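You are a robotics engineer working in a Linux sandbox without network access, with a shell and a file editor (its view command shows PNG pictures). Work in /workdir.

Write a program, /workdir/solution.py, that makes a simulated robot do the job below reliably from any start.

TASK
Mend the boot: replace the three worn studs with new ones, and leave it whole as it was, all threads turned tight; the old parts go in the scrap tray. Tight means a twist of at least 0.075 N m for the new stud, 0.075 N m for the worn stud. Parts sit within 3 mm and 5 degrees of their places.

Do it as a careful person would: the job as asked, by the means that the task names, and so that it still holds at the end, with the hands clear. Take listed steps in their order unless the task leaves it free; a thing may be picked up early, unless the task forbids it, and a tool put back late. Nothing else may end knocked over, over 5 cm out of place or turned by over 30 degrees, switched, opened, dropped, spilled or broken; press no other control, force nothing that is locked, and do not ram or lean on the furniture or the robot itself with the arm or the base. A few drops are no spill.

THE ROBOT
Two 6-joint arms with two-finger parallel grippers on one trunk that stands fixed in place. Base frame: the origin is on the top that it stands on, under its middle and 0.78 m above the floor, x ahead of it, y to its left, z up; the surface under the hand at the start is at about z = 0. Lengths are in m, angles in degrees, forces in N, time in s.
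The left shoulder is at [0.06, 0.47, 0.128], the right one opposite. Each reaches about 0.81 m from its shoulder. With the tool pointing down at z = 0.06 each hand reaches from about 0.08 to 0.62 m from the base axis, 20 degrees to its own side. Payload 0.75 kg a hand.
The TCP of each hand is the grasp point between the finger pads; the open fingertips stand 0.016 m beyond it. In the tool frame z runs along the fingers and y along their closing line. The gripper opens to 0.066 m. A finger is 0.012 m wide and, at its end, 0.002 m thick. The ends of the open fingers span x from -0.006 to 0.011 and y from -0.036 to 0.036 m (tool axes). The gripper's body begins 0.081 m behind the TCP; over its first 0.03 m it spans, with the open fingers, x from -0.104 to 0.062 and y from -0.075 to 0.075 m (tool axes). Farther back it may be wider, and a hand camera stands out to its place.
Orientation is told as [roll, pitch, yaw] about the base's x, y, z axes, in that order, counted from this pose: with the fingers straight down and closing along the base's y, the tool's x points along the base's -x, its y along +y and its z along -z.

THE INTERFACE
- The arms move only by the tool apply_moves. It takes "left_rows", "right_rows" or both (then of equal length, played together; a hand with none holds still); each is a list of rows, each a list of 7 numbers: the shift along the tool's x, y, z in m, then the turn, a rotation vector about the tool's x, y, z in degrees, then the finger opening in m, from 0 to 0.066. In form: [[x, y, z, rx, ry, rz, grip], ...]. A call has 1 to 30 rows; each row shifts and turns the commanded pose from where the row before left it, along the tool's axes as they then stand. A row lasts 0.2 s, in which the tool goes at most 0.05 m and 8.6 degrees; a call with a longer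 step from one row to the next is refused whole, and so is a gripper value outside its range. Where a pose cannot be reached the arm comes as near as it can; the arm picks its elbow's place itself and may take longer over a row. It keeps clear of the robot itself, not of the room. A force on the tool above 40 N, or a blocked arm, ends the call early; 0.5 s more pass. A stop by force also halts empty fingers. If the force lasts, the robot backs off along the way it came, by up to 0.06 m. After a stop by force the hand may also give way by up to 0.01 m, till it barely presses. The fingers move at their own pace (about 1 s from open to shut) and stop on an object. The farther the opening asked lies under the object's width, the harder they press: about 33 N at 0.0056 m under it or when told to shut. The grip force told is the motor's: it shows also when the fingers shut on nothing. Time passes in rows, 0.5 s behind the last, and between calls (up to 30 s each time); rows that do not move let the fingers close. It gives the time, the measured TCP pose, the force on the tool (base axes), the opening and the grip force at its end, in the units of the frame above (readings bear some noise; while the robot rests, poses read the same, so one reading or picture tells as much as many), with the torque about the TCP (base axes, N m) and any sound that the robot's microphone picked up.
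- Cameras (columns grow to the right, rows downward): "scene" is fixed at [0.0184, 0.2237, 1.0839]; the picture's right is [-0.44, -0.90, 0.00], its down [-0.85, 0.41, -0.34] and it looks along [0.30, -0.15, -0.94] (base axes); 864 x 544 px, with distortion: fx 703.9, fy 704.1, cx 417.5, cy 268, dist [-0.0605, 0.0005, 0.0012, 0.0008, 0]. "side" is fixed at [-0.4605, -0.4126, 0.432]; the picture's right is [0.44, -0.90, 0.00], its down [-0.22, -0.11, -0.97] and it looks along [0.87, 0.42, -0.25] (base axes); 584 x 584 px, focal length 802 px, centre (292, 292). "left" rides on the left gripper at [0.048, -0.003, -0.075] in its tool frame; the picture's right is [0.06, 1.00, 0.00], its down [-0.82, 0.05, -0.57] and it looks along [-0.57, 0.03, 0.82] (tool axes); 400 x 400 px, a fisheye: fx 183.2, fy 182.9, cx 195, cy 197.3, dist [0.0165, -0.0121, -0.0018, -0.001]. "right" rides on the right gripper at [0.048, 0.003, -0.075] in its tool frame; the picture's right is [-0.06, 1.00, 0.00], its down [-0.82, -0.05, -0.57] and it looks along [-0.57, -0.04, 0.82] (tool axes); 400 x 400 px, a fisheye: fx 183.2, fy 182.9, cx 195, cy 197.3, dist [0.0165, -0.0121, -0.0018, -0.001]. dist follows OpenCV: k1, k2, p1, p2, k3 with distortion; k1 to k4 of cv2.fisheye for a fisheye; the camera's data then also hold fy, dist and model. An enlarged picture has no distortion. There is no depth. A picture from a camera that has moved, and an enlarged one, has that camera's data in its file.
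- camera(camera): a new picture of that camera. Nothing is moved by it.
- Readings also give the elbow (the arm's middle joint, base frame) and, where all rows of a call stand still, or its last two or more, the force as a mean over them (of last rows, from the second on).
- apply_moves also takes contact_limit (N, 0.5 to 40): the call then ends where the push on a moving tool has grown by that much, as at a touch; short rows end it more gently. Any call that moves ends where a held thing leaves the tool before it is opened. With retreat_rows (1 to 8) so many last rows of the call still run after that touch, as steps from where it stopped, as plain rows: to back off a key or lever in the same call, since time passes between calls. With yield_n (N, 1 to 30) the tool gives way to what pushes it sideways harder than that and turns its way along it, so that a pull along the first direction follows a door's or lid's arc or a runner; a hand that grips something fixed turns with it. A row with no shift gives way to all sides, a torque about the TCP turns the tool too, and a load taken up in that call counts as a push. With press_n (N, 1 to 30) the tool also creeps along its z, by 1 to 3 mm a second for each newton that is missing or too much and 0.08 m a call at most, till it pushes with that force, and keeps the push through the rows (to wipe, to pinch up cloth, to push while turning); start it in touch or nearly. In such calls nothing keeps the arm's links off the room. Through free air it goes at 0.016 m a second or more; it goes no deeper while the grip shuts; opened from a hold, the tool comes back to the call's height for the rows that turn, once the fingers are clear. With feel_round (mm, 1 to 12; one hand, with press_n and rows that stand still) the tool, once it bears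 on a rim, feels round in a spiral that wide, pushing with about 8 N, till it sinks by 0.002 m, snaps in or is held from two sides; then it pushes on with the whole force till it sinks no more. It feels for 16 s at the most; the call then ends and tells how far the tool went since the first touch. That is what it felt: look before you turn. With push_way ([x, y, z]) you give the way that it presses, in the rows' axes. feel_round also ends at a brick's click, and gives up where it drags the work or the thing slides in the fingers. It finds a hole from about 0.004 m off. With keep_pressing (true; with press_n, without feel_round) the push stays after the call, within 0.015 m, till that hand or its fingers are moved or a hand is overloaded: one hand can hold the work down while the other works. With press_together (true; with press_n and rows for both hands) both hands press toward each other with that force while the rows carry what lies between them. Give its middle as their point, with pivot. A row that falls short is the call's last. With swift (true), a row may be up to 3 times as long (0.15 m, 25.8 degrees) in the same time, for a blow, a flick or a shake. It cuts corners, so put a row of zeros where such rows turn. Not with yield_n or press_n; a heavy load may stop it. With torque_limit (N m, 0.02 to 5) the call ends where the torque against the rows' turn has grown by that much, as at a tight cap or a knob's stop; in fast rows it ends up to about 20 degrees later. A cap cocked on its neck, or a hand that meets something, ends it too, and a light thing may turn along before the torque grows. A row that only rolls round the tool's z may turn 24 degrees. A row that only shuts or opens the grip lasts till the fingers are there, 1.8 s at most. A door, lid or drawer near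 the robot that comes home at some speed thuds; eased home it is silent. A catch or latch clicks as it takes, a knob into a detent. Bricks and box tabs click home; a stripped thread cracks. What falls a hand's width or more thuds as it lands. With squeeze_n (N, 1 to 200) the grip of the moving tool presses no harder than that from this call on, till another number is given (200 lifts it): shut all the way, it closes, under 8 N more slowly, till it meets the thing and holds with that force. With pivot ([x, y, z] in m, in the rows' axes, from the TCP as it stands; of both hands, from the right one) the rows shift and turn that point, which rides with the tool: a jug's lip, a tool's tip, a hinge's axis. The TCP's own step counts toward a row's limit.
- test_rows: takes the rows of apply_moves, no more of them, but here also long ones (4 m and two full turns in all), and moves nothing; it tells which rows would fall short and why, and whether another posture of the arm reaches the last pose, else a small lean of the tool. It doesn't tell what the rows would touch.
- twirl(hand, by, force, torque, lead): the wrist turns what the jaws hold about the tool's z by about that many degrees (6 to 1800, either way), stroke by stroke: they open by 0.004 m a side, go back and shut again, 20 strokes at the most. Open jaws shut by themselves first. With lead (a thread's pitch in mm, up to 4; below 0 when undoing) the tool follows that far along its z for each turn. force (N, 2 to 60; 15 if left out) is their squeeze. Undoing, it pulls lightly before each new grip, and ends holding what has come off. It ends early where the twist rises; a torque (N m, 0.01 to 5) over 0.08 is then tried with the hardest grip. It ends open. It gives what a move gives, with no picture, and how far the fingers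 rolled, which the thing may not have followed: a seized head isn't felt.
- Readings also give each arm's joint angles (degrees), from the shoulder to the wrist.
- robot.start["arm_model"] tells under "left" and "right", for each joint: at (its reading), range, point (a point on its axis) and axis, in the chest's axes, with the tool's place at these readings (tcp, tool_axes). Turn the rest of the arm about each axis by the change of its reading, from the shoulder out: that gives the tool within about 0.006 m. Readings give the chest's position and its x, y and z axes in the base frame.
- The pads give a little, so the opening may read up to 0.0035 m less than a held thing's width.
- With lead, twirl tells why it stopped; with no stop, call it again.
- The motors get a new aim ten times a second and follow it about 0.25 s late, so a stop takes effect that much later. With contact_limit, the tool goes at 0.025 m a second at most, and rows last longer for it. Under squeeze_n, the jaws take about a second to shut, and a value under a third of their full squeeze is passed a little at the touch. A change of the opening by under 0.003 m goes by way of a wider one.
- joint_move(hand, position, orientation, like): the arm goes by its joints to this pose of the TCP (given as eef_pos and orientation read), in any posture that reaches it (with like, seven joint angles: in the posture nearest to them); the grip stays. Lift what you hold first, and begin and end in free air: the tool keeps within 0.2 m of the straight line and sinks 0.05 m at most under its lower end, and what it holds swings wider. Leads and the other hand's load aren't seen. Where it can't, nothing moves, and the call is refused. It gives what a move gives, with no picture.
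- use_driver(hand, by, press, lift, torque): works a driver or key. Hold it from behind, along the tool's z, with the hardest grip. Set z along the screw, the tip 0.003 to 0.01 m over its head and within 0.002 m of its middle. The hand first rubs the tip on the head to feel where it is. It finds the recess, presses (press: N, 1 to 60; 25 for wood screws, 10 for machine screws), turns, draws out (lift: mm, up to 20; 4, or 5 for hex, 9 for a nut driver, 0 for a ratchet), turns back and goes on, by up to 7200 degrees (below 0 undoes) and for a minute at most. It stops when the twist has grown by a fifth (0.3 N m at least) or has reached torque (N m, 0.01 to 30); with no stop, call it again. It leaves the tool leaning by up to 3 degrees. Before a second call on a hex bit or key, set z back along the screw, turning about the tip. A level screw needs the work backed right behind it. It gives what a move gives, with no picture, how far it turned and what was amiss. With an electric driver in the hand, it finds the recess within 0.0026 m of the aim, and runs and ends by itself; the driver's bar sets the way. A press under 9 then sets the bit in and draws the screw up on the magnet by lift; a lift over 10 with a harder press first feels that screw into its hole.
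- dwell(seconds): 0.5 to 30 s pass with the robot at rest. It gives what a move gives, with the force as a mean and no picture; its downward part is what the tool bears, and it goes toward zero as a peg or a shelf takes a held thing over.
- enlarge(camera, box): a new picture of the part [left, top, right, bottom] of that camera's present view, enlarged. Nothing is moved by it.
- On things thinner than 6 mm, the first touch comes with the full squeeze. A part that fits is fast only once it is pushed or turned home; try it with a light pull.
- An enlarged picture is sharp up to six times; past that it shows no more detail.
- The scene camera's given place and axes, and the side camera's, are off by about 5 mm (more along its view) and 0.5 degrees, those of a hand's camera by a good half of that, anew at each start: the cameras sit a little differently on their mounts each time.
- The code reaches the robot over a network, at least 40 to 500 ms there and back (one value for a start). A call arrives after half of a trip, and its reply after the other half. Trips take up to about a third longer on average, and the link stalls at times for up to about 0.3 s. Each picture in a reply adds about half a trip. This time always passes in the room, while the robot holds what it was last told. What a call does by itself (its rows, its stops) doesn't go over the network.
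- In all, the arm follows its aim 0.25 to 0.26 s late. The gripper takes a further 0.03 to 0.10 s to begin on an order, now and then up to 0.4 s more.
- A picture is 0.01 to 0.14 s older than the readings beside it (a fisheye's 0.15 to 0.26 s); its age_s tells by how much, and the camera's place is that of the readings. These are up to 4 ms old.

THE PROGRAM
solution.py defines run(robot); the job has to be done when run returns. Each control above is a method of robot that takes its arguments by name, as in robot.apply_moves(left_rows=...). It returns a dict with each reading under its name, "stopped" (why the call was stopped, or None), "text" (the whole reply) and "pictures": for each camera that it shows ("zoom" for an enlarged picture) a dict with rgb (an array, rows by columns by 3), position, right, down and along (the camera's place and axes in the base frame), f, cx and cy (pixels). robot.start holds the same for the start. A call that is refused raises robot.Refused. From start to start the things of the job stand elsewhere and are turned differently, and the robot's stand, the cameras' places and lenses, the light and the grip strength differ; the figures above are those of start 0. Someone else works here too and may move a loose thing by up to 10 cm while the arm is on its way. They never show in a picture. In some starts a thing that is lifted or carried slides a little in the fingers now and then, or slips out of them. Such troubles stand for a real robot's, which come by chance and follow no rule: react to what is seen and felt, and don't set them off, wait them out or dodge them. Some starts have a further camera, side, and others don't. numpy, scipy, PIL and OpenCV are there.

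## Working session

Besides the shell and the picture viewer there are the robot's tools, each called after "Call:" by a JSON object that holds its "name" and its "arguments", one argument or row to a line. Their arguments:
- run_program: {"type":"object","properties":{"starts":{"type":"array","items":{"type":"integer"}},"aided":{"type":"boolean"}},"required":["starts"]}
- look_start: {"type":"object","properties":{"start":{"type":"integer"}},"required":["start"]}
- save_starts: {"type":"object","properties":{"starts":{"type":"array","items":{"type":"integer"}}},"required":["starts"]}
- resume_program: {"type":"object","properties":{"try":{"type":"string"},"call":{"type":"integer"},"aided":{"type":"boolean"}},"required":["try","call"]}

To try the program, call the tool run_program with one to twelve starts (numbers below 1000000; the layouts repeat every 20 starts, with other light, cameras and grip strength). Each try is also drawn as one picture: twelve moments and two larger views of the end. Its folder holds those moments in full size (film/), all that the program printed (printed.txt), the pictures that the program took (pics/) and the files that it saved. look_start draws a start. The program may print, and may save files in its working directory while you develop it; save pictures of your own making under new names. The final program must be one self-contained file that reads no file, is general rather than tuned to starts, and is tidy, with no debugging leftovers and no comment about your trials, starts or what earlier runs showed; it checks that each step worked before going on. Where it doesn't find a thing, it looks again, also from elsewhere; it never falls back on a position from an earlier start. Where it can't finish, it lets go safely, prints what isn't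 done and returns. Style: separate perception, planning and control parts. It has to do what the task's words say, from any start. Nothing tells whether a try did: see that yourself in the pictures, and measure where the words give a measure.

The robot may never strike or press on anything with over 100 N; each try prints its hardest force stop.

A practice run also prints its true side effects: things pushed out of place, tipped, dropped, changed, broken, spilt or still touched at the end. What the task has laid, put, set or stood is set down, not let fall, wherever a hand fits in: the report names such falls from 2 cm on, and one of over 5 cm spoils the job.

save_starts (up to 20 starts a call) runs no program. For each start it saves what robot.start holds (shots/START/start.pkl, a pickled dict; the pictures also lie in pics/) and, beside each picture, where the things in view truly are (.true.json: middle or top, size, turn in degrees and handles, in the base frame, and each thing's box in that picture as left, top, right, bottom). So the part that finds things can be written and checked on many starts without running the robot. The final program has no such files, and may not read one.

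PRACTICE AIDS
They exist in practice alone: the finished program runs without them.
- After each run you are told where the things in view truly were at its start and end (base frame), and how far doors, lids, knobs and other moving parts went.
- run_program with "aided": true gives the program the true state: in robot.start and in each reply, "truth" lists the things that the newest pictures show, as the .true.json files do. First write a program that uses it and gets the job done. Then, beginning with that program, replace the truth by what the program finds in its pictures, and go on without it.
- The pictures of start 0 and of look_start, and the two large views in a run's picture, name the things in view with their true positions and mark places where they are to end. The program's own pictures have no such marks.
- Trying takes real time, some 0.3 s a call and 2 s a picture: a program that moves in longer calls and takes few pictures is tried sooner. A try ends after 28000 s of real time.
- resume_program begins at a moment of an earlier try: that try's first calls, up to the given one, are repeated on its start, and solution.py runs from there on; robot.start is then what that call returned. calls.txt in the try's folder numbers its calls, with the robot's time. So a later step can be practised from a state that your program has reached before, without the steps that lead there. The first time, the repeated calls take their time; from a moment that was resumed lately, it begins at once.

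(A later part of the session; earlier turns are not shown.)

View /workdir/pics/all_scene.png

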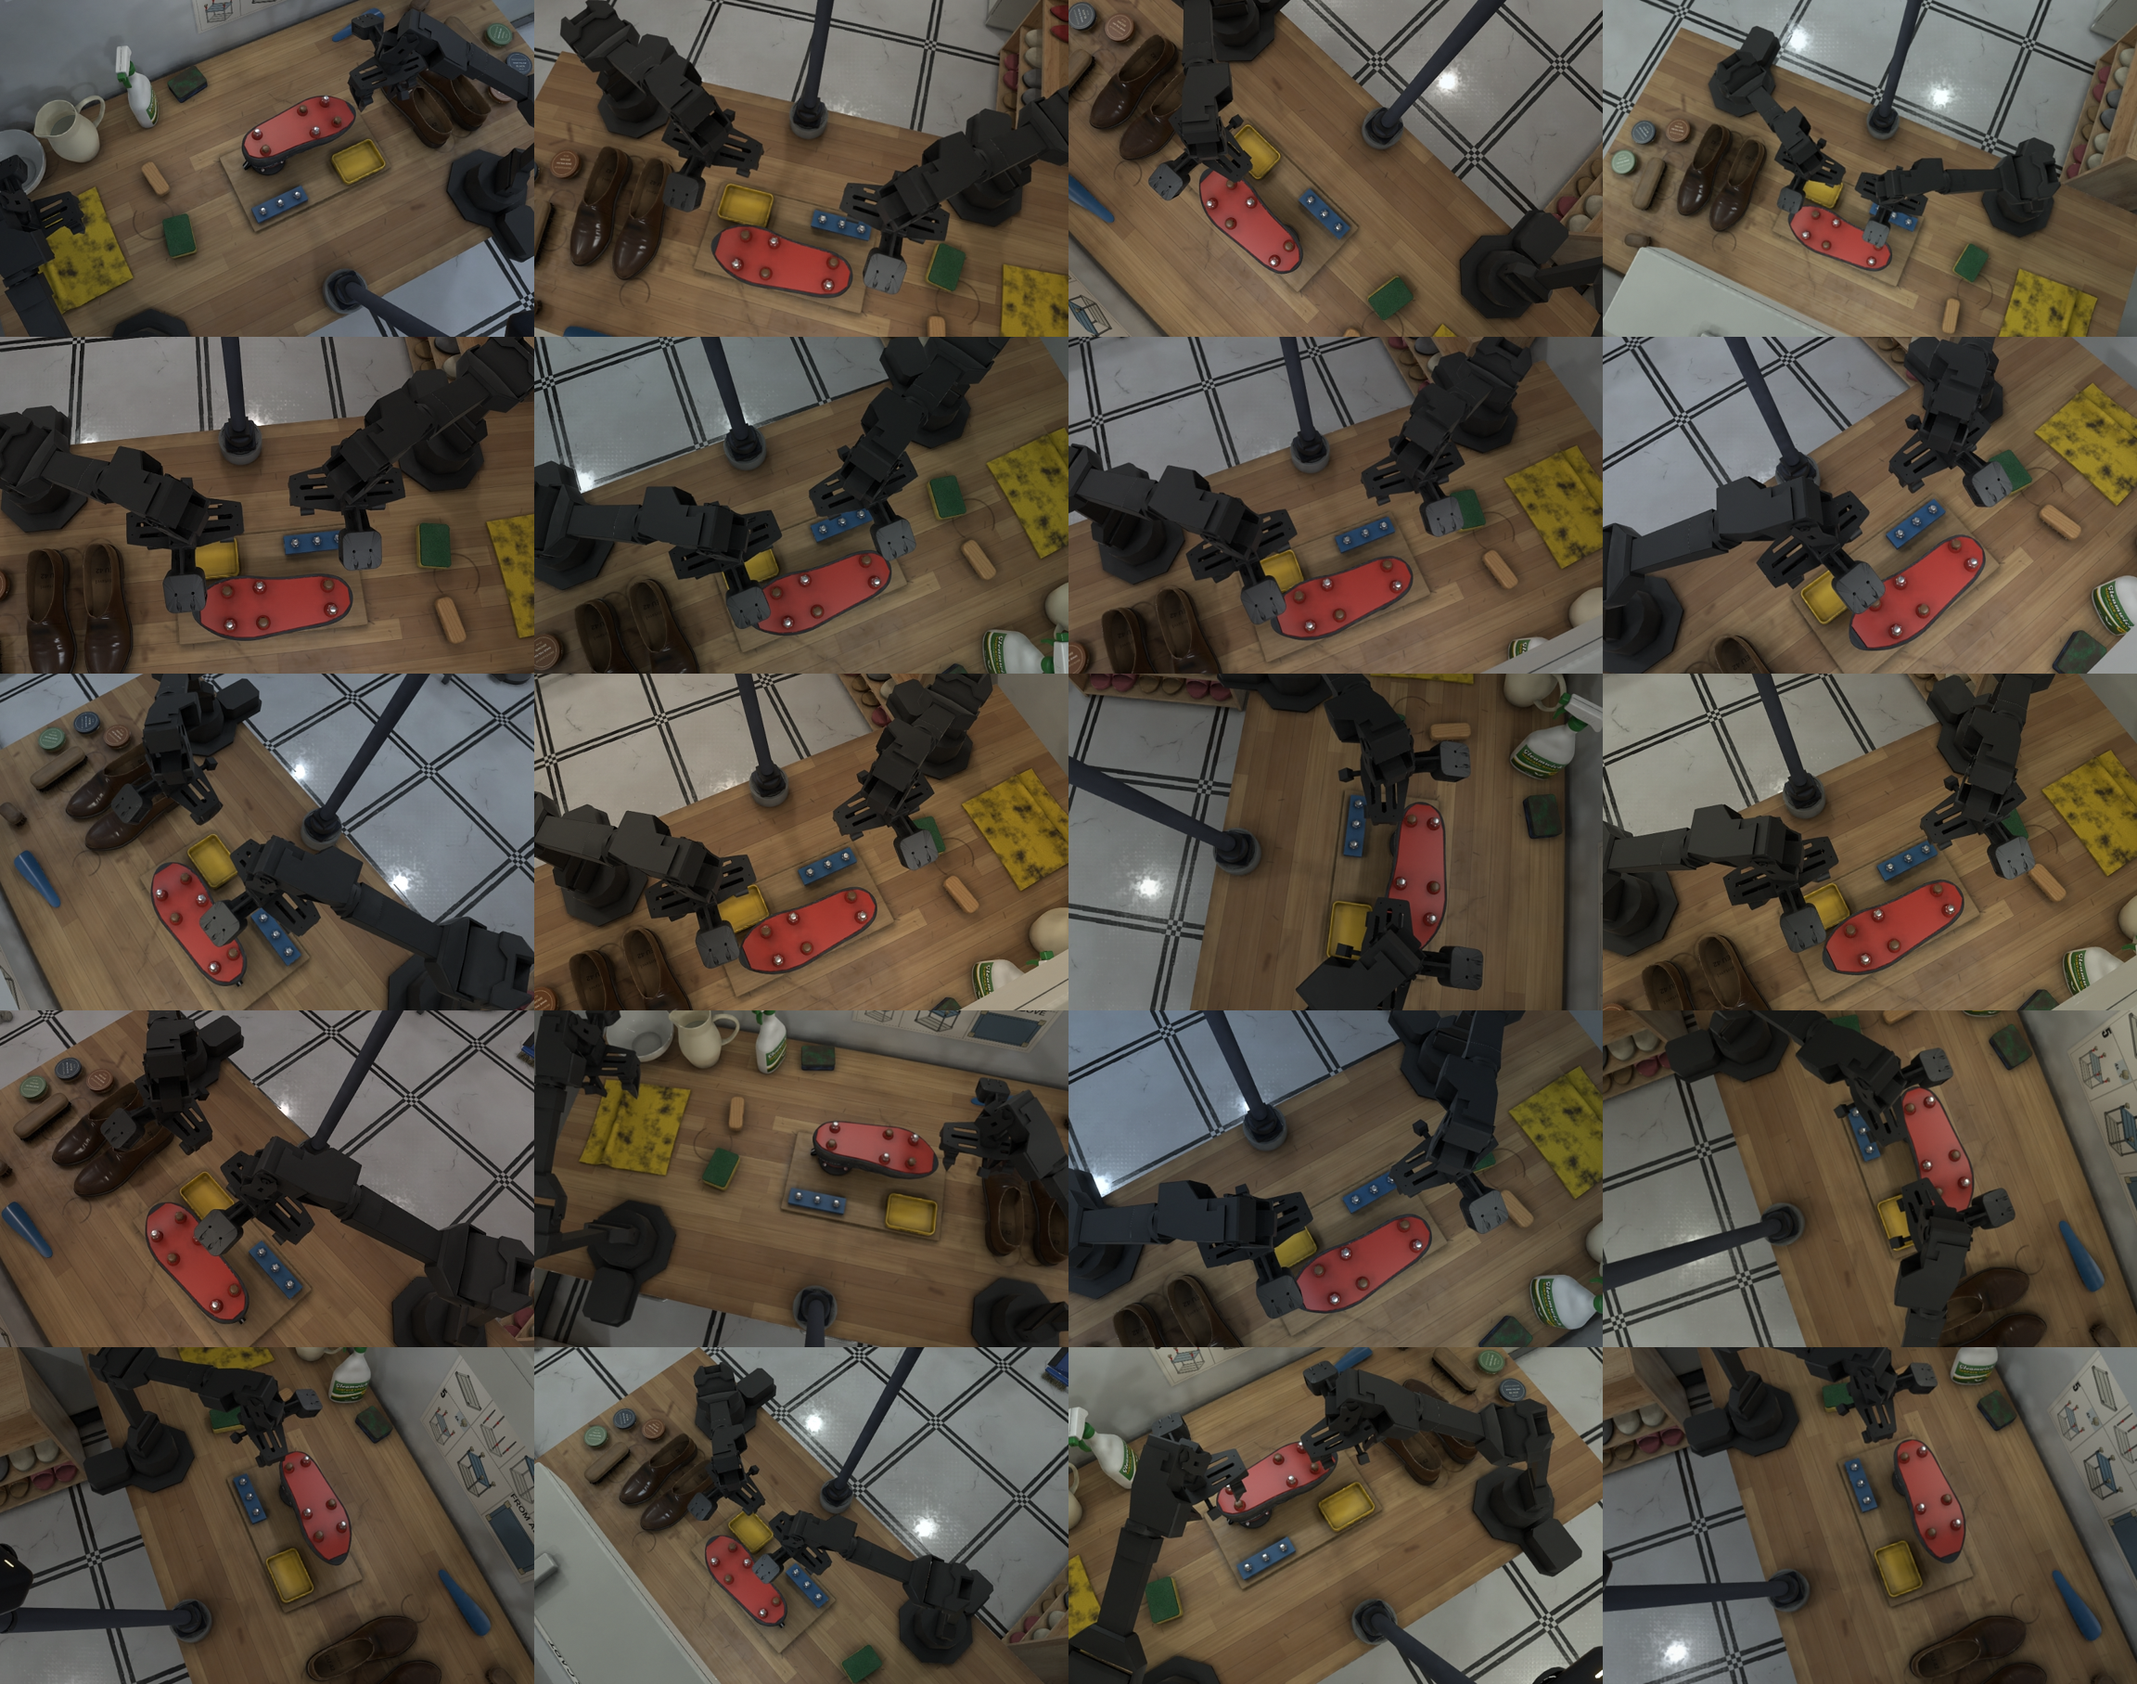

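```bash
cd /workdir; python3 -c "
import json,pickle,glob
for i in range(20):
    th={}
    for f in glob.glob(f'shots/{i}/pics/*.true.json'):
        for t in json.load(open(f))['things']:
            if 'centre' in t: th[(t['name'],tuple(t['centre']))]=t
    s=pickle.load(open(f'shots/{i}/start.pkl','rb'))
    print('==',i,list(s['pictures']),s['left_eef_pos'],s['right_eef_pos'],s['pictures']['scene']['position'], s['chest position'])
    for (n,c),t in sorted(th.items()):
        if n in('black football boot','scrap tray','iron last') or 'boot' in n: print('  ',n,c,t.get('size'),t.get('yaw'),t.get('tilt'))
    print('   new',[c for (n,c),t in sorted(th.items()) if n=='new stud'])
    print('   worn',[c for (n,c),t in sorted(th.items()) if n=='worn stud'], set((tuple(t['size']),t['yaw']) for (n,c),t in th.items() if 'stud' in n))
    print('   other',[(n,c) for (n,c) in th if not any(k in n for k in ('stud','boot','tray','last'))])
"
```

```text
== 0 ['scene', 'right', 'left', 'side'] [0.3009, 0.4703, 0.3253] [0.3077, -0.1745, 0.3138] [0.0184 0.2237 1.0839] [0.0, -0.0, 0.1279]
   black football boot (0.383, -0.071, 0.078) [0.119, 0.309, 0.126] 180.0 0
   iron last (0.33, -0.07, 0.051) [0.22, 0.4, 0.101] 180.0 0
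   scrap tray (0.268, -0.19, 0.023) [0.085, 0.12, 0.022] 180.0 0
   new [(0.255, -0.004, 0.032), (0.255, 0.043, 0.032), (0.255, 0.09, 0.032), (0.35, -0.091, 0.148), (0.405, 0.035, 0.148), (0.412, -0.151, 0.148)]
   worn [(0.352, -0.151, 0.145), (0.36, 0.035, 0.145), (0.414, -0.091, 0.145)] {((0.019, 0.017, 0.026), 180.0), ((0.019, 0.017, 0.02), 180.0)}
   other [('microfibre cloth', (0.37, 0.57, 0.006)), ('sponge', (0.29, 0.3, 0.016)), ('nail brush', (0.45, 0.3, 0.017))]
== 1 ['scene', 'right', 'left', 'side'] [0.3019, 0.1843, 0.3144] [0.2712, -0.0994, 0.3136] [0.4549 0.0789 0.9383] [-0.0001, -0.0, 0.1278]
   black football boot (0.383, 0.029, 0.078) [0.119, 0.309, 0.126] 180.0 0
   iron last (0.33, 0.03, 0.051) [0.22, 0.4, 0.101] 180.0 0
   scrap tray (0.268, -0.09, 0.023) [0.085, 0.12, 0.022] 180.0 0
   new [(0.255, 0.096, 0.032), (0.255, 0.143, 0.032), (0.255, 0.19, 0.032), (0.35, 0.009, 0.148), (0.405, 0.135, 0.148), (0.412, -0.051, 0.148)]
   worn [(0.352, -0.051, 0.145), (0.36, 0.135, 0.145), (0.414, 0.009, 0.145)] {((0.019, 0.017, 0.026), 180.0), ((0.019, 0.017, 0.02), 180.0)}
   other [('sponge', (0.29, 0.4, 0.016)), ('spray bottle trigger', (0.616, 0.362, 0.225)), ('loafer', (0.36, -0.32, 0.042))]
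== 2 ['scene', 'right', 'left', 'side'] [0.3002, 0.4703, 0.325] [0.3033, -0.1796, 0.3146] [0.2674 0.0294 1.1091] [-0.0, -0.0001, 0.1281]
   black football boot (0.383, -0.071, 0.078) [0.119, 0.309, 0.126] 180.0 0
   iron last (0.33, -0.07, 0.051) [0.22, 0.4, 0.101] 180.0 0
   scrap tray (0.268, -0.19, 0.023) [0.085, 0.12, 0.022] 180.0 0
   new [(0.255, -0.004, 0.032), (0.255, 0.043, 0.032), (0.255, 0.09, 0.032), (0.35, -0.091, 0.148), (0.405, 0.035, 0.148), (0.412, -0.151, 0.148)]
   worn [(0.352, -0.151, 0.145), (0.36, 0.035, 0.145), (0.414, -0.091, 0.145)] {((0.019, 0.017, 0.026), 180.0), ((0.019, 0.017, 0.02), 180.0)}
   other [('microfibre cloth', (0.37, 0.57, 0.006)), ('sponge', (0.29, 0.3, 0.016)), ('nail brush', (0.45, 0.3, 0.017))]
== 3 ['scene', 'right', 'left', 'side'] [0.2651, 0.1147, 0.3136] [0.28, -0.0697, 0.3134] [0.4352 0.1242 1.3031] [0.0, -0.0001, 0.1281]
   black football boot (0.383, 0.029, 0.078) [0.119, 0.309, 0.126] 180.0 0
   iron last (0.33, 0.03, 0.051) [0.22, 0.4, 0.101] 180.0 0
   scrap tray (0.268, -0.09, 0.023) [0.085, 0.12, 0.022] 180.0 0
   new [(0.255, 0.096, 0.032), (0.255, 0.143, 0.032), (0.255, 0.19, 0.032), (0.35, 0.009, 0.148), (0.405, 0.135, 0.148), (0.412, -0.051, 0.148)]
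   worn [(0.352, -0.051, 0.145), (0.36, 0.135, 0.145), (0.414, 0.009, 0.145)] {((0.019, 0.017, 0.026), 180.0), ((0.019, 0.017, 0.02), 180.0)}
   other [('loafer', (0.36, -0.32, 0.042)), ('sponge', (0.29, 0.4, 0.016)), ('spray bottle trigger', (0.616, 0.362, 0.225))]
== 4 ['scene', 'right', 'left', 'side'] [0.2564, 0.1343, 0.3142] [0.2788, -0.0751, 0.3132] [0.4336 0.0056 0.9469] [0.0001, -0.0, 0.128]
   black football boot (0.383, 0.029, 0.078) [0.119, 0.309, 0.126] 180.0 0
   iron last (0.33, 0.03, 0.051) [0.22, 0.4, 0.101] 180.0 0
   scrap tray (0.268, -0.09, 0.023) [0.085, 0.12, 0.022] 180.0 0
   new [(0.255, 0.096, 0.032), (0.255, 0.143, 0.032), (0.255, 0.19, 0.032), (0.35, 0.009, 0.148), (0.405, 0.135, 0.148), (0.412, -0.051, 0.148)]
   worn [(0.352, -0.051, 0.145), (0.36, 0.135, 0.145), (0.414, 0.009, 0.145)] {((0.019, 0.017, 0.026), 180.0), ((0.019, 0.017, 0.02), 180.0)}
   other [('loafer', (0.36, -0.32, 0.042)), ('sponge', (0.29, 0.4, 0.016)), ('nail brush', (0.45, 0.4, 0.017))]
== 5 ['scene', 'right', 'left', 'side'] [0.2634, 0.118, 0.3141] [0.2752, -0.0886, 0.3129] [ 0.3916 -0.0401  0.9558] [-0.0, 0.0001, 0.128]
   black football boot (0.383, 0.029, 0.078) [0.119, 0.309, 0.126] 180.0 0
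   iron last (0.33, 0.03, 0.051) [0.22, 0.4, 0.101] 180.0 0
   scrap tray (0.268, -0.09, 0.023) [0.085, 0.12, 0.022] 180.0 0
   new [(0.255, 0.096, 0.032), (0.255, 0.143, 0.032), (0.255, 0.19, 0.032), (0.35, 0.009, 0.148), (0.405, 0.135, 0.148), (0.412, -0.051, 0.148)]
   worn [(0.352, -0.051, 0.145), (0.36, 0.135, 0.145), (0.414, 0.009, 0.145)] {((0.019, 0.017, 0.026), 180.0), ((0.019, 0.017, 0.02), 180.0)}
   other [('loafer', (0.36, -0.32, 0.042)), ('sponge', (0.29, 0.4, 0.016)), ('spray bottle trigger', (0.616, 0.363, 0.225))]
== 6 ['scene', 'right', 'left', 'side'] [0.2787, 0.0753, 0.3133] [0.2948, -0.1947, 0.3141] [ 0.476  -0.1372  0.9299] [0.0, -0.0001, 0.128]
   black football boot (0.383, -0.071, 0.078) [0.119, 0.309, 0.126] 180.0 0
   iron last (0.33, -0.07, 0.051) [0.22, 0.4, 0.101] 180.0 0
   scrap tray (0.268, -0.19, 0.023) [0.085, 0.12, 0.022] 180.0 0
   new [(0.255, -0.004, 0.032), (0.255, 0.043, 0.032), (0.255, 0.09, 0.032), (0.35, -0.091, 0.148), (0.405, 0.035, 0.148), (0.412, -0.151, 0.148)]
   worn [(0.352, -0.151, 0.145), (0.36, 0.035, 0.145), (0.414, -0.091, 0.145)] {((0.019, 0.017, 0.026), 180.0), ((0.019, 0.017, 0.02), 180.0)}
   other [('loafer', (0.36, -0.42, 0.042)), ('sponge', (0.29, 0.3, 0.016)), ('spray bottle trigger', (0.616, 0.262, 0.225))]
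== 7 ['scene', 'right', 'left', 'side'] [0.2649, 0.1162, 0.3138] [0.2723, -0.0968, 0.3132] [ 0.4521 -0.146   0.92  ] [0.0001, -0.0001, 0.1281]
   black football boot (0.383, 0.029, 0.078) [0.119, 0.309, 0.126] 180.0 0
   iron last (0.33, 0.03, 0.051) [0.22, 0.4, 0.101] 180.0 0
   scrap tray (0.268, -0.09, 0.023) [0.085, 0.12, 0.022] 180.0 0
   new [(0.255, 0.096, 0.032), (0.255, 0.143, 0.032), (0.255, 0.19, 0.032), (0.35, 0.009, 0.148), (0.405, 0.135, 0.148), (0.412, -0.051, 0.148)]
   worn [(0.352, -0.051, 0.145), (0.36, 0.135, 0.145), (0.414, 0.009, 0.145)] {((0.019, 0.017, 0.026), 180.0), ((0.019, 0.017, 0.02), 180.0)}
   other [('loafer', (0.36, -0.32, 0.042)), ('sponge', (0.29, 0.4, 0.016)), ('nail brush', (0.45, 0.4, 0.017))]
== 8 ['scene', 'right', 'left', 'side'] [0.2606, 0.125, 0.314] [0.2734, -0.093, 0.3133] [0.3787 0.2402 0.9291] [0.0001, -0.0, 0.128]
   black football boot (0.383, 0.029, 0.078) [0.119, 0.309, 0.126] 180.0 0
   iron last (0.33, 0.03, 0.051) [0.22, 0.4, 0.101] 180.0 0
   scrap tray (0.268, -0.09, 0.023) [0.085, 0.12, 0.022] 180.0 0
   new [(0.255, 0.096, 0.032), (0.255, 0.143, 0.032), (0.255, 0.19, 0.032), (0.35, 0.009, 0.148), (0.405, 0.135, 0.148), (0.412, -0.051, 0.148)]
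   worn [(0.352, -0.051, 0.145), (0.36, 0.135, 0.145), (0.414, 0.009, 0.145)] {((0.019, 0.017, 0.026), 180.0), ((0.019, 0.017, 0.02), 180.0)}
   other [('loafer', (0.36, -0.32, 0.042)), ('sponge', (0.29, 0.4, 0.016)), ('spray bottle trigger', (0.616, 0.362, 0.225))]
== 9 ['scene', 'right', 'left', 'side'] [0.2761, 0.084, 0.3136] [0.2866, -0.2066, 0.3144] [ 0.4512 -0.1404  0.9383] [0.0001, -0.0, 0.128]
   black football boot (0.383, -0.071, 0.078) [0.119, 0.309, 0.126] 180.0 0
   iron last (0.33, -0.07, 0.051) [0.22, 0.4, 0.101] 180.0 0
   scrap tray (0.268, -0.19, 0.023) [0.085, 0.12, 0.022] 180.0 0
   new [(0.255, -0.004, 0.032), (0.255, 0.043, 0.032), (0.255, 0.09, 0.032), (0.35, -0.091, 0.148), (0.405, 0.035, 0.148), (0.412, -0.151, 0.148)]
   worn [(0.352, -0.151, 0.145), (0.36, 0.035, 0.145), (0.414, -0.091, 0.145)] {((0.019, 0.017, 0.026), 180.0), ((0.019, 0.017, 0.02), 180.0)}
   other [('sponge', (0.29, 0.3, 0.016)), ('loafer', (0.36, -0.42, 0.042)), ('spray bottle trigger', (0.616, 0.262, 0.225))]
== 10 ['scene', 'right', 'left', 'side'] [0.2765, 0.084, 0.3136] [0.3022, -0.1822, 0.3138] [ 0.2373 -0.1678  0.966 ] [0.0, 0.0, 0.1281]
   black football boot (0.383, -0.021, 0.078) [0.119, 0.309, 0.126] 180.0 0
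   iron last (0.33, -0.02, 0.051) [0.22, 0.4, 0.101] 180.0 0
   scrap tray (0.268, -0.14, 0.023) [0.085, 0.12, 0.022] 180.0 0
   new [(0.255, 0.046, 0.032), (0.255, 0.093, 0.032), (0.255, 0.14, 0.032), (0.35, -0.041, 0.148), (0.405, 0.085, 0.148), (0.412, -0.101, 0.148)]
   worn [(0.352, -0.101, 0.145), (0.36, 0.085, 0.145), (0.414, -0.041, 0.145)] {((0.019, 0.017, 0.026), 180.0), ((0.019, 0.017, 0.02), 180.0)}
   other [('loafer', (0.36, -0.37, 0.042)), ('sponge', (0.29, 0.35, 0.016)), ('spray bottle trigger', (0.616, 0.312, 0.225))]
== 11 ['scene', 'right', 'left', 'side'] [0.3097, 0.17, 0.314] [0.2665, -0.1102, 0.3137] [ 0.4421 -0.0856  0.9356] [-0.0001, 0.0001, 0.1281]
   black football boot (0.383, 0.029, 0.078) [0.119, 0.309, 0.126] 180.0 0
   iron last (0.33, 0.03, 0.051) [0.22, 0.4, 0.101] 180.0 0
   scrap tray (0.268, -0.09, 0.023) [0.085, 0.12, 0.022] 180.0 0
   new [(0.255, 0.096, 0.032), (0.255, 0.143, 0.032), (0.255, 0.19, 0.032), (0.35, 0.009, 0.148), (0.405, 0.135, 0.148), (0.412, -0.051, 0.148)]
   worn [(0.352, -0.051, 0.145), (0.36, 0.135, 0.145), (0.414, 0.009, 0.145)] {((0.019, 0.017, 0.026), 180.0), ((0.019, 0.017, 0.02), 180.0)}
   other [('loafer', (0.36, -0.32, 0.042)), ('spray bottle trigger', (0.616, 0.363, 0.225)), ('sponge', (0.29, 0.4, 0.016))]
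== 12 ['scene', 'right', 'left', 'side'] [0.2658, 0.113, 0.3141] [0.2668, -0.1085, 0.3133] [0.4006 0.2429 0.9228] [-0.0, 0.0, 0.128]
   black football boot (0.383, 0.029, 0.078) [0.119, 0.309, 0.126] 180.0 0
   iron last (0.33, 0.03, 0.051) [0.22, 0.4, 0.101] 180.0 0
   scrap tray (0.268, -0.09, 0.023) [0.085, 0.12, 0.022] 180.0 0
   new [(0.255, 0.096, 0.032), (0.255, 0.143, 0.032), (0.255, 0.19, 0.032), (0.35, 0.009, 0.148), (0.405, 0.135, 0.148), (0.412, -0.051, 0.148)]
   worn [(0.352, -0.051, 0.145), (0.36, 0.135, 0.145), (0.414, 0.009, 0.145)] {((0.019, 0.017, 0.026), 180.0), ((0.019, 0.017, 0.02), 180.0)}
   other [('loafer', (0.36, -0.32, 0.042)), ('sponge', (0.29, 0.4, 0.016)), ('loafer', (0.36, -0.44, 0.042))]
== 13 ['scene', 'right', 'left', 'side'] [0.3004, 0.4703, 0.325] [0.2842, -0.2108, 0.3143] [-0.0713  0.0364  1.062 ] [-0.0, -0.0001, 0.1278]
   black football boot (0.383, -0.071, 0.078) [0.119, 0.309, 0.126] 180.0 0
   iron last (0.33, -0.07, 0.051) [0.22, 0.4, 0.101] 180.0 0
   scrap tray (0.268, -0.19, 0.023) [0.085, 0.12, 0.022] 180.0 0
   new [(0.255, -0.004, 0.032), (0.255, 0.043, 0.032), (0.255, 0.09, 0.032), (0.35, -0.091, 0.148), (0.405, 0.035, 0.148), (0.412, -0.151, 0.148)]
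   worn [(0.352, -0.151, 0.145), (0.36, 0.035, 0.145), (0.414, -0.091, 0.145)] {((0.019, 0.017, 0.026), 180.0), ((0.019, 0.017, 0.02), 180.0)}
   other [('microfibre cloth', (0.37, 0.57, 0.006)), ('sponge', (0.29, 0.3, 0.016)), ('loafer', (0.36, -0.42, 0.042))]
== 14 ['scene', 'right', 'left', 'side'] [0.3097, 0.1712, 0.3146] [0.2728, -0.0948, 0.314] [ 0.3786 -0.0617  0.9564] [-0.0001, -0.0, 0.1281]
   black football boot (0.383, 0.029, 0.078) [0.119, 0.309, 0.126] 180.0 0
   iron last (0.33, 0.03, 0.051) [0.22, 0.4, 0.101] 180.0 0
   scrap tray (0.268, -0.09, 0.023) [0.085, 0.12, 0.022] 180.0 0
   new [(0.255, 0.096, 0.032), (0.255, 0.143, 0.032), (0.255, 0.19, 0.032), (0.35, 0.009, 0.148), (0.405, 0.135, 0.148), (0.412, -0.051, 0.148)]
   worn [(0.352, -0.051, 0.145), (0.36, 0.135, 0.145), (0.414, 0.009, 0.145)] {((0.019, 0.017, 0.026), 180.0), ((0.019, 0.017, 0.02), 180.0)}
   other [('spray bottle trigger', (0.616, 0.362, 0.225)), ('sponge', (0.29, 0.4, 0.016)), ('loafer', (0.36, -0.32, 0.042))]
== 15 ['scene', 'right', 'left', 'side'] [0.2626, 0.121, 0.3142] [0.2732, -0.0935, 0.3133] [ 0.1968 -0.0284  0.9778] [0.0001, 0.0002, 0.1282]
   black football boot (0.383, 0.029, 0.078) [0.119, 0.309, 0.126] 180.0 0
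   iron last (0.33, 0.03, 0.051) [0.22, 0.4, 0.101] 180.0 0
   scrap tray (0.268, -0.09, 0.023) [0.085, 0.12, 0.022] 180.0 0
   new [(0.255, 0.096, 0.032), (0.255, 0.143, 0.032), (0.255, 0.19, 0.032), (0.35, 0.009, 0.148), (0.405, 0.135, 0.148), (0.412, -0.051, 0.148)]
   worn [(0.352, -0.051, 0.145), (0.36, 0.135, 0.145), (0.414, 0.009, 0.145)] {((0.019, 0.017, 0.026), 180.0), ((0.019, 0.017, 0.02), 180.0)}
   other [('loafer', (0.36, -0.32, 0.042)), ('sponge', (0.29, 0.4, 0.016)), ('spray bottle trigger', (0.616, 0.362, 0.225))]
== 16 ['scene', 'right', 'left', 'side'] [0.2751, 0.2228, 0.3146] [0.3007, -0.4701, 0.325] [ 0.1036 -0.1741  1.1016] [-0.0, 0.0, 0.1279]
   black football boot (0.383, 0.129, 0.078) [0.119, 0.309, 0.126] 180.0 0
   iron last (0.33, 0.13, 0.051) [0.22, 0.4, 0.101] 180.0 0
   scrap tray (0.268, 0.01, 0.023) [0.085, 0.12, 0.022] 180.0 0
   new [(0.255, 0.196, 0.032), (0.255, 0.243, 0.032), (0.255, 0.29, 0.032), (0.35, 0.109, 0.148), (0.405, 0.235, 0.148), (0.412, 0.049, 0.148)]
   worn [(0.352, 0.049, 0.145), (0.36, 0.235, 0.145), (0.414, 0.109, 0.145)] {((0.019, 0.017, 0.026), 180.0), ((0.019, 0.017, 0.02), 180.0)}
   other [('loafer', (0.36, -0.34, 0.042)), ('loafer', (0.36, -0.22, 0.042)), ('sponge', (0.29, 0.5, 0.016))]
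== 17 ['scene', 'right', 'left', 'side'] [0.2641, 0.1168, 0.3138] [0.2793, -0.0748, 0.3135] [0.4461 0.2978 1.27  ] [0.0001, 0.0001, 0.1282]
   black football boot (0.383, 0.029, 0.078) [0.119, 0.309, 0.126] 180.0 0
   iron last (0.33, 0.03, 0.051) [0.22, 0.4, 0.101] 180.0 0
   scrap tray (0.268, -0.09, 0.023) [0.085, 0.12, 0.022] 180.0 0
   new [(0.255, 0.096, 0.032), (0.255, 0.143, 0.032), (0.255, 0.19, 0.032), (0.35, 0.009, 0.148), (0.405, 0.135, 0.148), (0.412, -0.051, 0.148)]
   worn [(0.352, -0.051, 0.145), (0.36, 0.135, 0.145), (0.414, 0.009, 0.145)] {((0.019, 0.017, 0.026), 180.0), ((0.019, 0.017, 0.02), 180.0)}
   other [('loafer', (0.36, -0.32, 0.042)), ('sponge', (0.29, 0.4, 0.016))]
== 18 ['scene', 'right', 'left', 'side'] [0.3108, 0.1687, 0.3139] [0.2765, -0.0843, 0.3133] [0.0204 0.1204 0.9476] [-0.0001, -0.0001, 0.128]
   black football boot (0.383, 0.029, 0.078) [0.119, 0.309, 0.126] 180.0 0
   iron last (0.33, 0.03, 0.051) [0.22, 0.4, 0.101] 180.0 0
   scrap tray (0.268, -0.09, 0.023) [0.085, 0.12, 0.022] 180.0 0
   new [(0.255, 0.096, 0.032), (0.255, 0.143, 0.032), (0.255, 0.19, 0.032), (0.35, 0.009, 0.148), (0.405, 0.135, 0.148), (0.412, -0.051, 0.148)]
   worn [(0.352, -0.051, 0.145), (0.36, 0.135, 0.145), (0.414, 0.009, 0.145)] {((0.019, 0.017, 0.026), 180.0), ((0.019, 0.017, 0.02), 180.0)}
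   other [('spray bottle trigger', (0.616, 0.363, 0.225)), ('loafer', (0.36, -0.32, 0.042)), ('sponge', (0.29, 0.4, 0.016))]
== 19 ['scene', 'right', 'left', 'side'] [0.2794, 0.2169, 0.3146] [0.3005, -0.4701, 0.3248] [ 0.1363 -0.1281  1.0879] [0.0001, -0.0, 0.128]
   black football boot (0.383, 0.079, 0.078) [0.119, 0.309, 0.126] 180.0 0
   iron last (0.33, 0.08, 0.051) [0.22, 0.4, 0.101] 180.0 0
   scrap tray (0.268, -0.04, 0.023) [0.085, 0.12, 0.022] 180.0 0
   new [(0.255, 0.146, 0.032), (0.255, 0.193, 0.032), (0.255, 0.24, 0.032), (0.35, 0.059, 0.148), (0.405, 0.185, 0.148), (0.412, -0.001, 0.148)]
   worn [(0.352, -0.001, 0.145), (0.36, 0.185, 0.145), (0.414, 0.059, 0.145)] {((0.019, 0.017, 0.026), 180.0), ((0.019, 0.017, 0.02), 180.0)}
   other [('loafer', (0.36, -0.39, 0.042)), ('loafer', (0.36, -0.27, 0.042)), ('sponge', (0.29, 0.45, 0.016))]
```

```bash
cd /workdir; cat > solution.py <<'EOF'
import numpy as np
from PIL import Image
def run(robot):
    r=robot.enlarge(camera='side',box=[320,300,440,380])
    print(r['text']); print({k:v for k,v in r['pictures']['zoom'].items() if k!='rgb'}, r['pictures']['zoom']['rgb'].shape, r.keys())
    r=robot.enlarge(camera='side',box=[160,410,280,490])
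    r=robot.enlarge(camera='scene',box=[460,140,580,240])
    r=robot.enlarge(camera='scene',box=[400,280,520,380])
    r=robot.enlarge(camera='right',box=[190,130,290,230])
    print(r['text']); print({k:v for k,v in r['pictures']['zoom'].items() if k!='rgb'}, r['pictures']['zoom']['rgb'].shape)
    r=robot.apply_moves(right_rows=[[0,0,0,0,0,0,0.02]]*3)
    print(r['text']); print(r.keys(), r['pictures'].keys())
    r=robot.enlarge(camera='right',box=[100,100,300,300])
    r=robot.apply_moves(right_rows=[[0,0,0,0,0,0,0.0]]*3)
    r=robot.enlarge(camera='right',box=[100,100,300,300])
    print(r['truth'] if 'truth' in r else None)
    print([a for a in dir(robot) if not a.startswith('_')])
EOF
```

```text
(no output)
```

Call:
{"name": "run_program", "arguments": {
  "starts": [0],
  "aided": true
}}

```text
start 0: the program ran to its end; ended at 4 s after 9 calls; force stops 0; side effects: none; picture: runs/002_start0/film.png
truly, at the start (base frame, m): new stud middle [0.405, 0.035, 0.148], turned 180.0 degrees; new stud middle [0.255, 0.09, 0.032], turned 180.0 degrees; new stud middle [0.255, 0.043, 0.032], turned 180.0 degrees; new stud middle [0.35, -0.091, 0.148], turned 180.0 degrees; new stud middle [0.412, -0.151, 0.148], turned 180.0 degrees; new stud middle [0.255, -0.004, 0.032], turned 180.0 degrees; worn stud middle [0.36, 0.035, 0.145], turned 180.0 degrees; worn stud middle [0.414, -0.091, 0.145], turned 180.0 degrees; worn stud middle [0.352, -0.151, 0.145], turned 180.0 degrees; scrap tray top [0.268, -0.19, 0.016], turned 180.0 degrees; black football boot middle [0.383, -0.071, 0.078], turned 180.0 degrees; scrap tray middle [0.268, -0.19, 0.023], turned 180.0 degrees; iron last middle [0.33, -0.07, 0.051], turned 180.0 degrees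; microfibre cloth middle [0.37, 0.57, 0.006]; sponge middle [0.29, 0.3, 0.016]; nail brush middle [0.45, 0.3, 0.017], turned 10.0 degrees
truly, at the end (base frame, m): new stud middle [0.405, 0.035, 0.148], turned 180.0 degrees; new stud middle [0.255, 0.09, 0.032], turned 180.0 degrees; new stud middle [0.255, 0.043, 0.032], turned 180.0 degrees; new stud middle [0.35, -0.091, 0.148], turned 180.0 degrees; new stud middle [0.412, -0.151, 0.148], turned 180.0 degrees; new stud middle [0.255, -0.004, 0.032], turned 180.0 degrees; worn stud middle [0.36, 0.035, 0.145], turned 180.0 degrees; worn stud middle [0.414, -0.091, 0.145], turned 180.0 degrees; worn stud middle [0.352, -0.151, 0.145], turned 180.0 degrees; scrap tray top [0.268, -0.19, 0.016], turned 180.0 degrees; black football boot middle [0.383, -0.071, 0.078], turned 180.0 degrees; scrap tray middle [0.268, -0.19, 0.023], turned 180.0 degrees; iron last middle [0.33, -0.07, 0.051], turned 180.0 degrees; microfibre cloth middle [0.37, 0.57, 0.006]; sponge middle [0.29, 0.3, 0.016]; nail brush middle [0.45, 0.3, 0.017], turned 10.0 degrees
e', 'right_grip_width', 'right_gripper_force', 'right_joint angles', 'right_elbow', "right joints allow a turn about the tool's z of", 'chest position', 'chest axes', 'truth', 'pictures']) dict_keys([])
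[{'name': 'new stud', 'centre': [0.405, 0.035, 0.148], 'size': [0.019, 0.017, 0.026], 'yaw': 180.0, 'tilt': 0, 'foot_top_z': [0.135, 0.16]}, {'name': 'new stud', 'centre': [0.255, 0.09, 0.032], 'size': [0.019, 0.017, 0.026], 'yaw': 180.0, 'tilt': 0, 'foot_top_z': [0.02, 0.045]}, {'name': 'new stud', 'centre': [0.255, 0.043, 0.032], 'size': [0.019, 0.017, 0.026], 'yaw': 180.0, 'tilt': 0, 'foot_top_z': [0.02, 0.045]}, {'name': 'new stud', 'centre': [0.35, -0.091, 0.148], 'size': [0.019, 0.017, 0.026], 'yaw': 180.0, 'tilt': 0, 'foot_top_z': [0.135, 0.16]}, {'name': 'new stud', 'centre': [0.412, -0.151, 0.148], 'size': [0.019, 0.017, 0.026], 'yaw': 180.0, 'tilt': 0, 'foot_top_z': [0.135, 0.16]}, {'name': 'new stud', 'centre': [0.255, -0.004, 0.032], 'size': [0.019, 0.017, 0.026], 'yaw': 180.0, 'tilt': 0, 'foot_top_z': [0.02, 0.045]}, {'name': 'worn stud', 'centre': [0.36, 0.035, 0.145], 'size': [0.019, 0.017, 0.02], 'yaw': 180.0, 'tilt': 0, 'foot_top_z': [0.135, 0.155]}, {'name': 'worn stud', 'centre': [0.414, -0.091, 0.145], 'size': [0.019, 0.017, 0.02], 'yaw': 180.0, 'tilt': 0, 'foot_top_z': [0.135, 0.155]}, {'name': 'worn stud', 'centre': [0.352, -0.151, 0.145], 'size': [0.019, 0.017, 0.02], 'yaw': 180.0, 'tilt': 0, 'foot_top_z': [0.135, 0.155]}, {'name': 'scrap tray', 'top': [0.268, -0.19, 0.016], 'size': [0.079, 0.114], 'yaw': 180.0}, {'name': 'black football boot', 'centre': [0.383, -0.071, 0.078], 'size': [0.119, 0.309, 0.126], 'yaw': 180.0, 'tilt': 0, 'foot_top_z': [0.016, 0.141]}, {'name': 'scrap tray', 'centre': [0.268, -0.19, 0.023], 'size': [0.085, 0.12, 0.022], 'yaw': 180.0, 'tilt': 0, 'foot_top_z': [0.012, 0.034]}, {'name': 'iron last', 'centre': [0.33, -0.07, 0.051], 'size': [0.22, 0.4, 0.101], 'yaw': 180.0, 'tilt': 0, 'foot_top_z': [0.0, 0.101]}, {'name': 'microfibre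 cloth', 'centre': [0.37, 0.57, 0.006], 'corners': [[0.505, 0.451, 0.004], [0.49, 0.7, 0.004], [0.236, 0.681, 0.005], [0.247, 0.441, 0.003]], 'top_z': 0.027}, {'name': 'sponge', 'centre': [0.29, 0.3, 0.016], 'corners': [[0.339, 0.322, 0.003], [0.251, 0.337, 0.003], [0.241, 0.278, 0.017], [0.329, 0.263, 0.029]], 'top_z': 0.032}, {'name': 'nail brush', 'centre': [0.45, 0.3, 0.017], 'size': [0.095, 0.036, 0.034], 'yaw': 10.0, 'tilt': 0, 'foot_top_z': [0.0, 0.034]}]
['Refused', 'start']
```

```bash
cd /workdir; ls -R runs/002_start0; cut -c1-900 runs/002_start0/printed.txt | head -70; cat runs/002_start0/calls.txt
```

```text
runs/002_start0:
calls.txt
film
film.png
pics
printed.txt
solution.py

runs/002_start0/film:
00_0s.png
01_0s.png
02_0s.png
03_0s.png
04_0s.png
05_0s.png
06_4s.png
07_4s.png
08_4s.png
09_4s.png
10_4s.png
11_4s.png

runs/002_start0/pics:
000_left.json
000_left.png
000_right.json
000_right.png
000_scene.json
000_scene.png
000_side.json
000_side.png
001_zoom.json
001_zoom.png
002_zoom.json
002_zoom.png
003_zoom.json
003_zoom.png
004_zoom.json
004_zoom.png
005_zoom.json
005_zoom.png
007_zoom.json
007_zoom.png
009_zoom.json
009_zoom.png
4.87 times; it has an f, cx and cy of its own
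{'position': array([-0.4605, -0.4126,  0.432 ]), 'right': array([ 0.4371, -0.8994,  0.    ]), 'down': array([-0.2227, -0.1082, -0.9689]), 'along': array([ 0.8714,  0.4235, -0.2476]), 'f': 3904.3, 'cx': -136.3, 'cy': 58.4, 'age_s': 0.049} (584, 584, 3) dict_keys(['stopped', 'text', '4.87 times; it has an f, cx and cy of its own', 'truth', 'pictures'])
3.48 times; it has an f, cx and cy of its own
{'position': array([ 0.2599, -0.1702,  0.3895]), 'right': array([ 0.0561,  0.9983, -0.0132]), 'down': array([ 0.8211, -0.0387,  0.5694]), 'along': array([ 0.5679, -0.0428, -0.8219]), 'f': 637.7, 'cx': 18.2, 'cy': 271.8, 'age_s': 0.189} (400, 400, 3)
t: 2.7
left_eef_pos: [0.3009, 0.4707, 0.3253]
left_orientation: [0.1, 0.6, 0.0]
left_contact_force: [-1.2, -0.7, -1.1]
left_mean force: [-0.43, 0.26, 0.0]
left_ft_torque: [-0.06, 0.02, -0.04]
left_grip_width: 0.0659
left_gripper_force: 0.0
left_joint angles: [-0.1, -19.1, 0.0, 90.9, -0.1, 108.9, -0.2]
left_elbow: [0.016, 0.4686, 0.4314]
right_eef_pos: [0.3076, -0.1744, 0.3138]
right_orientation: [-0.7, 0.4, 0.2]
right_contact_force: [-0.1, 0.0, -0.3]
right_mean force: [0.19, 0.21, 0.2]
right_ft_torque: [-0.02, -0.04, 0.0]
right_grip_width: 0.0204
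right_gripper_force: 0.2
right_joint angles: [50.1, 8.9, 0.0, 62.0, -0.1, 110.0, 49.8]
right_elbow: [0.1271, -0.3918, 0.414]
right joints allow a turn about the tool's z of: [120.0, -220.0]
chest position: [0.0, -0.0, 0.1279]
chest axes: [[1.0, 0.0, 0.0], [0.0, 1.0, 0.0], [0.0, 0.0, 1.0]]
dict_keys(['stopped', 'text', 't', 'left_eef_pos', 'left_orientation', 'left_contact_force', 'left_mean force', 'left_ft_torque', 'left_grip_width', 'left_gripper_force', 'left_joint angles', 'left_elbow', 'right_eef_pos', 'right_orientation', 'right_contact_force', 'right_mean force', 'right_ft_torque', 'right_grip_width', 'right_gripper_force', 'right_joint angles', 'right_elbow', "right joints allow a turn about the tool's z of", 'chest position', 'chest axes', 'truth', 'pictures']) dict_keys([])
[{'name': 'new stud', 'centre': [0.405, 0.035, 0.148], 'size': [0.019, 0.017, 0.026], 'yaw': 180.0, 'tilt': 0, 'foot_top_z': [0.135, 0.16]}, {'name': 'new stud', 'centre': [0.255, 0.09, 0.032], 'size': [0.019, 0.017, 0.026], 'yaw': 180.0, 'tilt': 0, 'foot_top_z': [0.02, 0.045]}, {'name': 'new stud', 'centre': [0.255, 0.043, 0.032], 'size': [0.019, 0.017, 0.026], 'yaw': 180.0, 'tilt': 0, 'foot_top_z': [0.02, 0.045]}, {'name': 'new stud', 'centre': [0.35, -0.091, 0.148], 'size': [0.019, 0.017, 0.026], 'yaw': 180.0, 'tilt': 0, 'foot_top_z': [0.135, 0.16]}, {'name': 'new stud', 'centre': [0.412, -0.151, 0.148], 'size': [0.019, 0.017, 0.026], 'yaw': 180.0, 'tilt': 0, 'foot_top_z': [0.135, 0.16]}, {'name': 'new stud', 'centre': [0.255, -0.004, 0.032], 'size': [0.019, 0.017, 0.026], 'yaw': 180.0, 'tilt': 0, 'foot_top_z': [0.02, 0.045]}, {'name': 'worn stud', 'centre': [0.36, 0.035, 0.145], 'siz
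['Refused', 'start']
1 0.1 s enlarge
2 0.3 s enlarge
3 0.5 s enlarge
4 0.6 s enlarge
5 0.8 s enlarge
6 2.7 s apply_moves
7 2.8 s enlarge
8 4.3 s apply_moves
9 4.4 s enlarge
```

```bash
cd /workdir; mkdir -p tools; cat > tools/mont.py <<'EOF'
import sys
from PIL import Image, ImageDraw
# usage: mont.py out cols size files...
out=sys.argv[1]; cols=int(sys.argv[2]); sz=int(sys.argv[3]); fs=sys.argv[4:]
rows=(len(fs)+cols-1)//cols
W=Image.new('RGB',(cols*sz,rows*sz))
for i,f in enumerate(fs):
    im=Image.open(f).convert('RGB'); s=sz/max(im.size)
    im=im.resize((int(im.size[0]*s),int(im.size[1]*s)),Image.LANCZOS)
    ImageDraw.Draw(im).text((2,2),f.split('/')[-1][:-4],fill=(255,255,0))
    W.paste(im,((i%cols)*sz,(i//cols)*sz))
W.save(out)
EOF
python3 tools/mont.py pics/m.png 3 584 runs/002_start0/pics/00[1-57]_zoom.png
```

```text
(no output)
```

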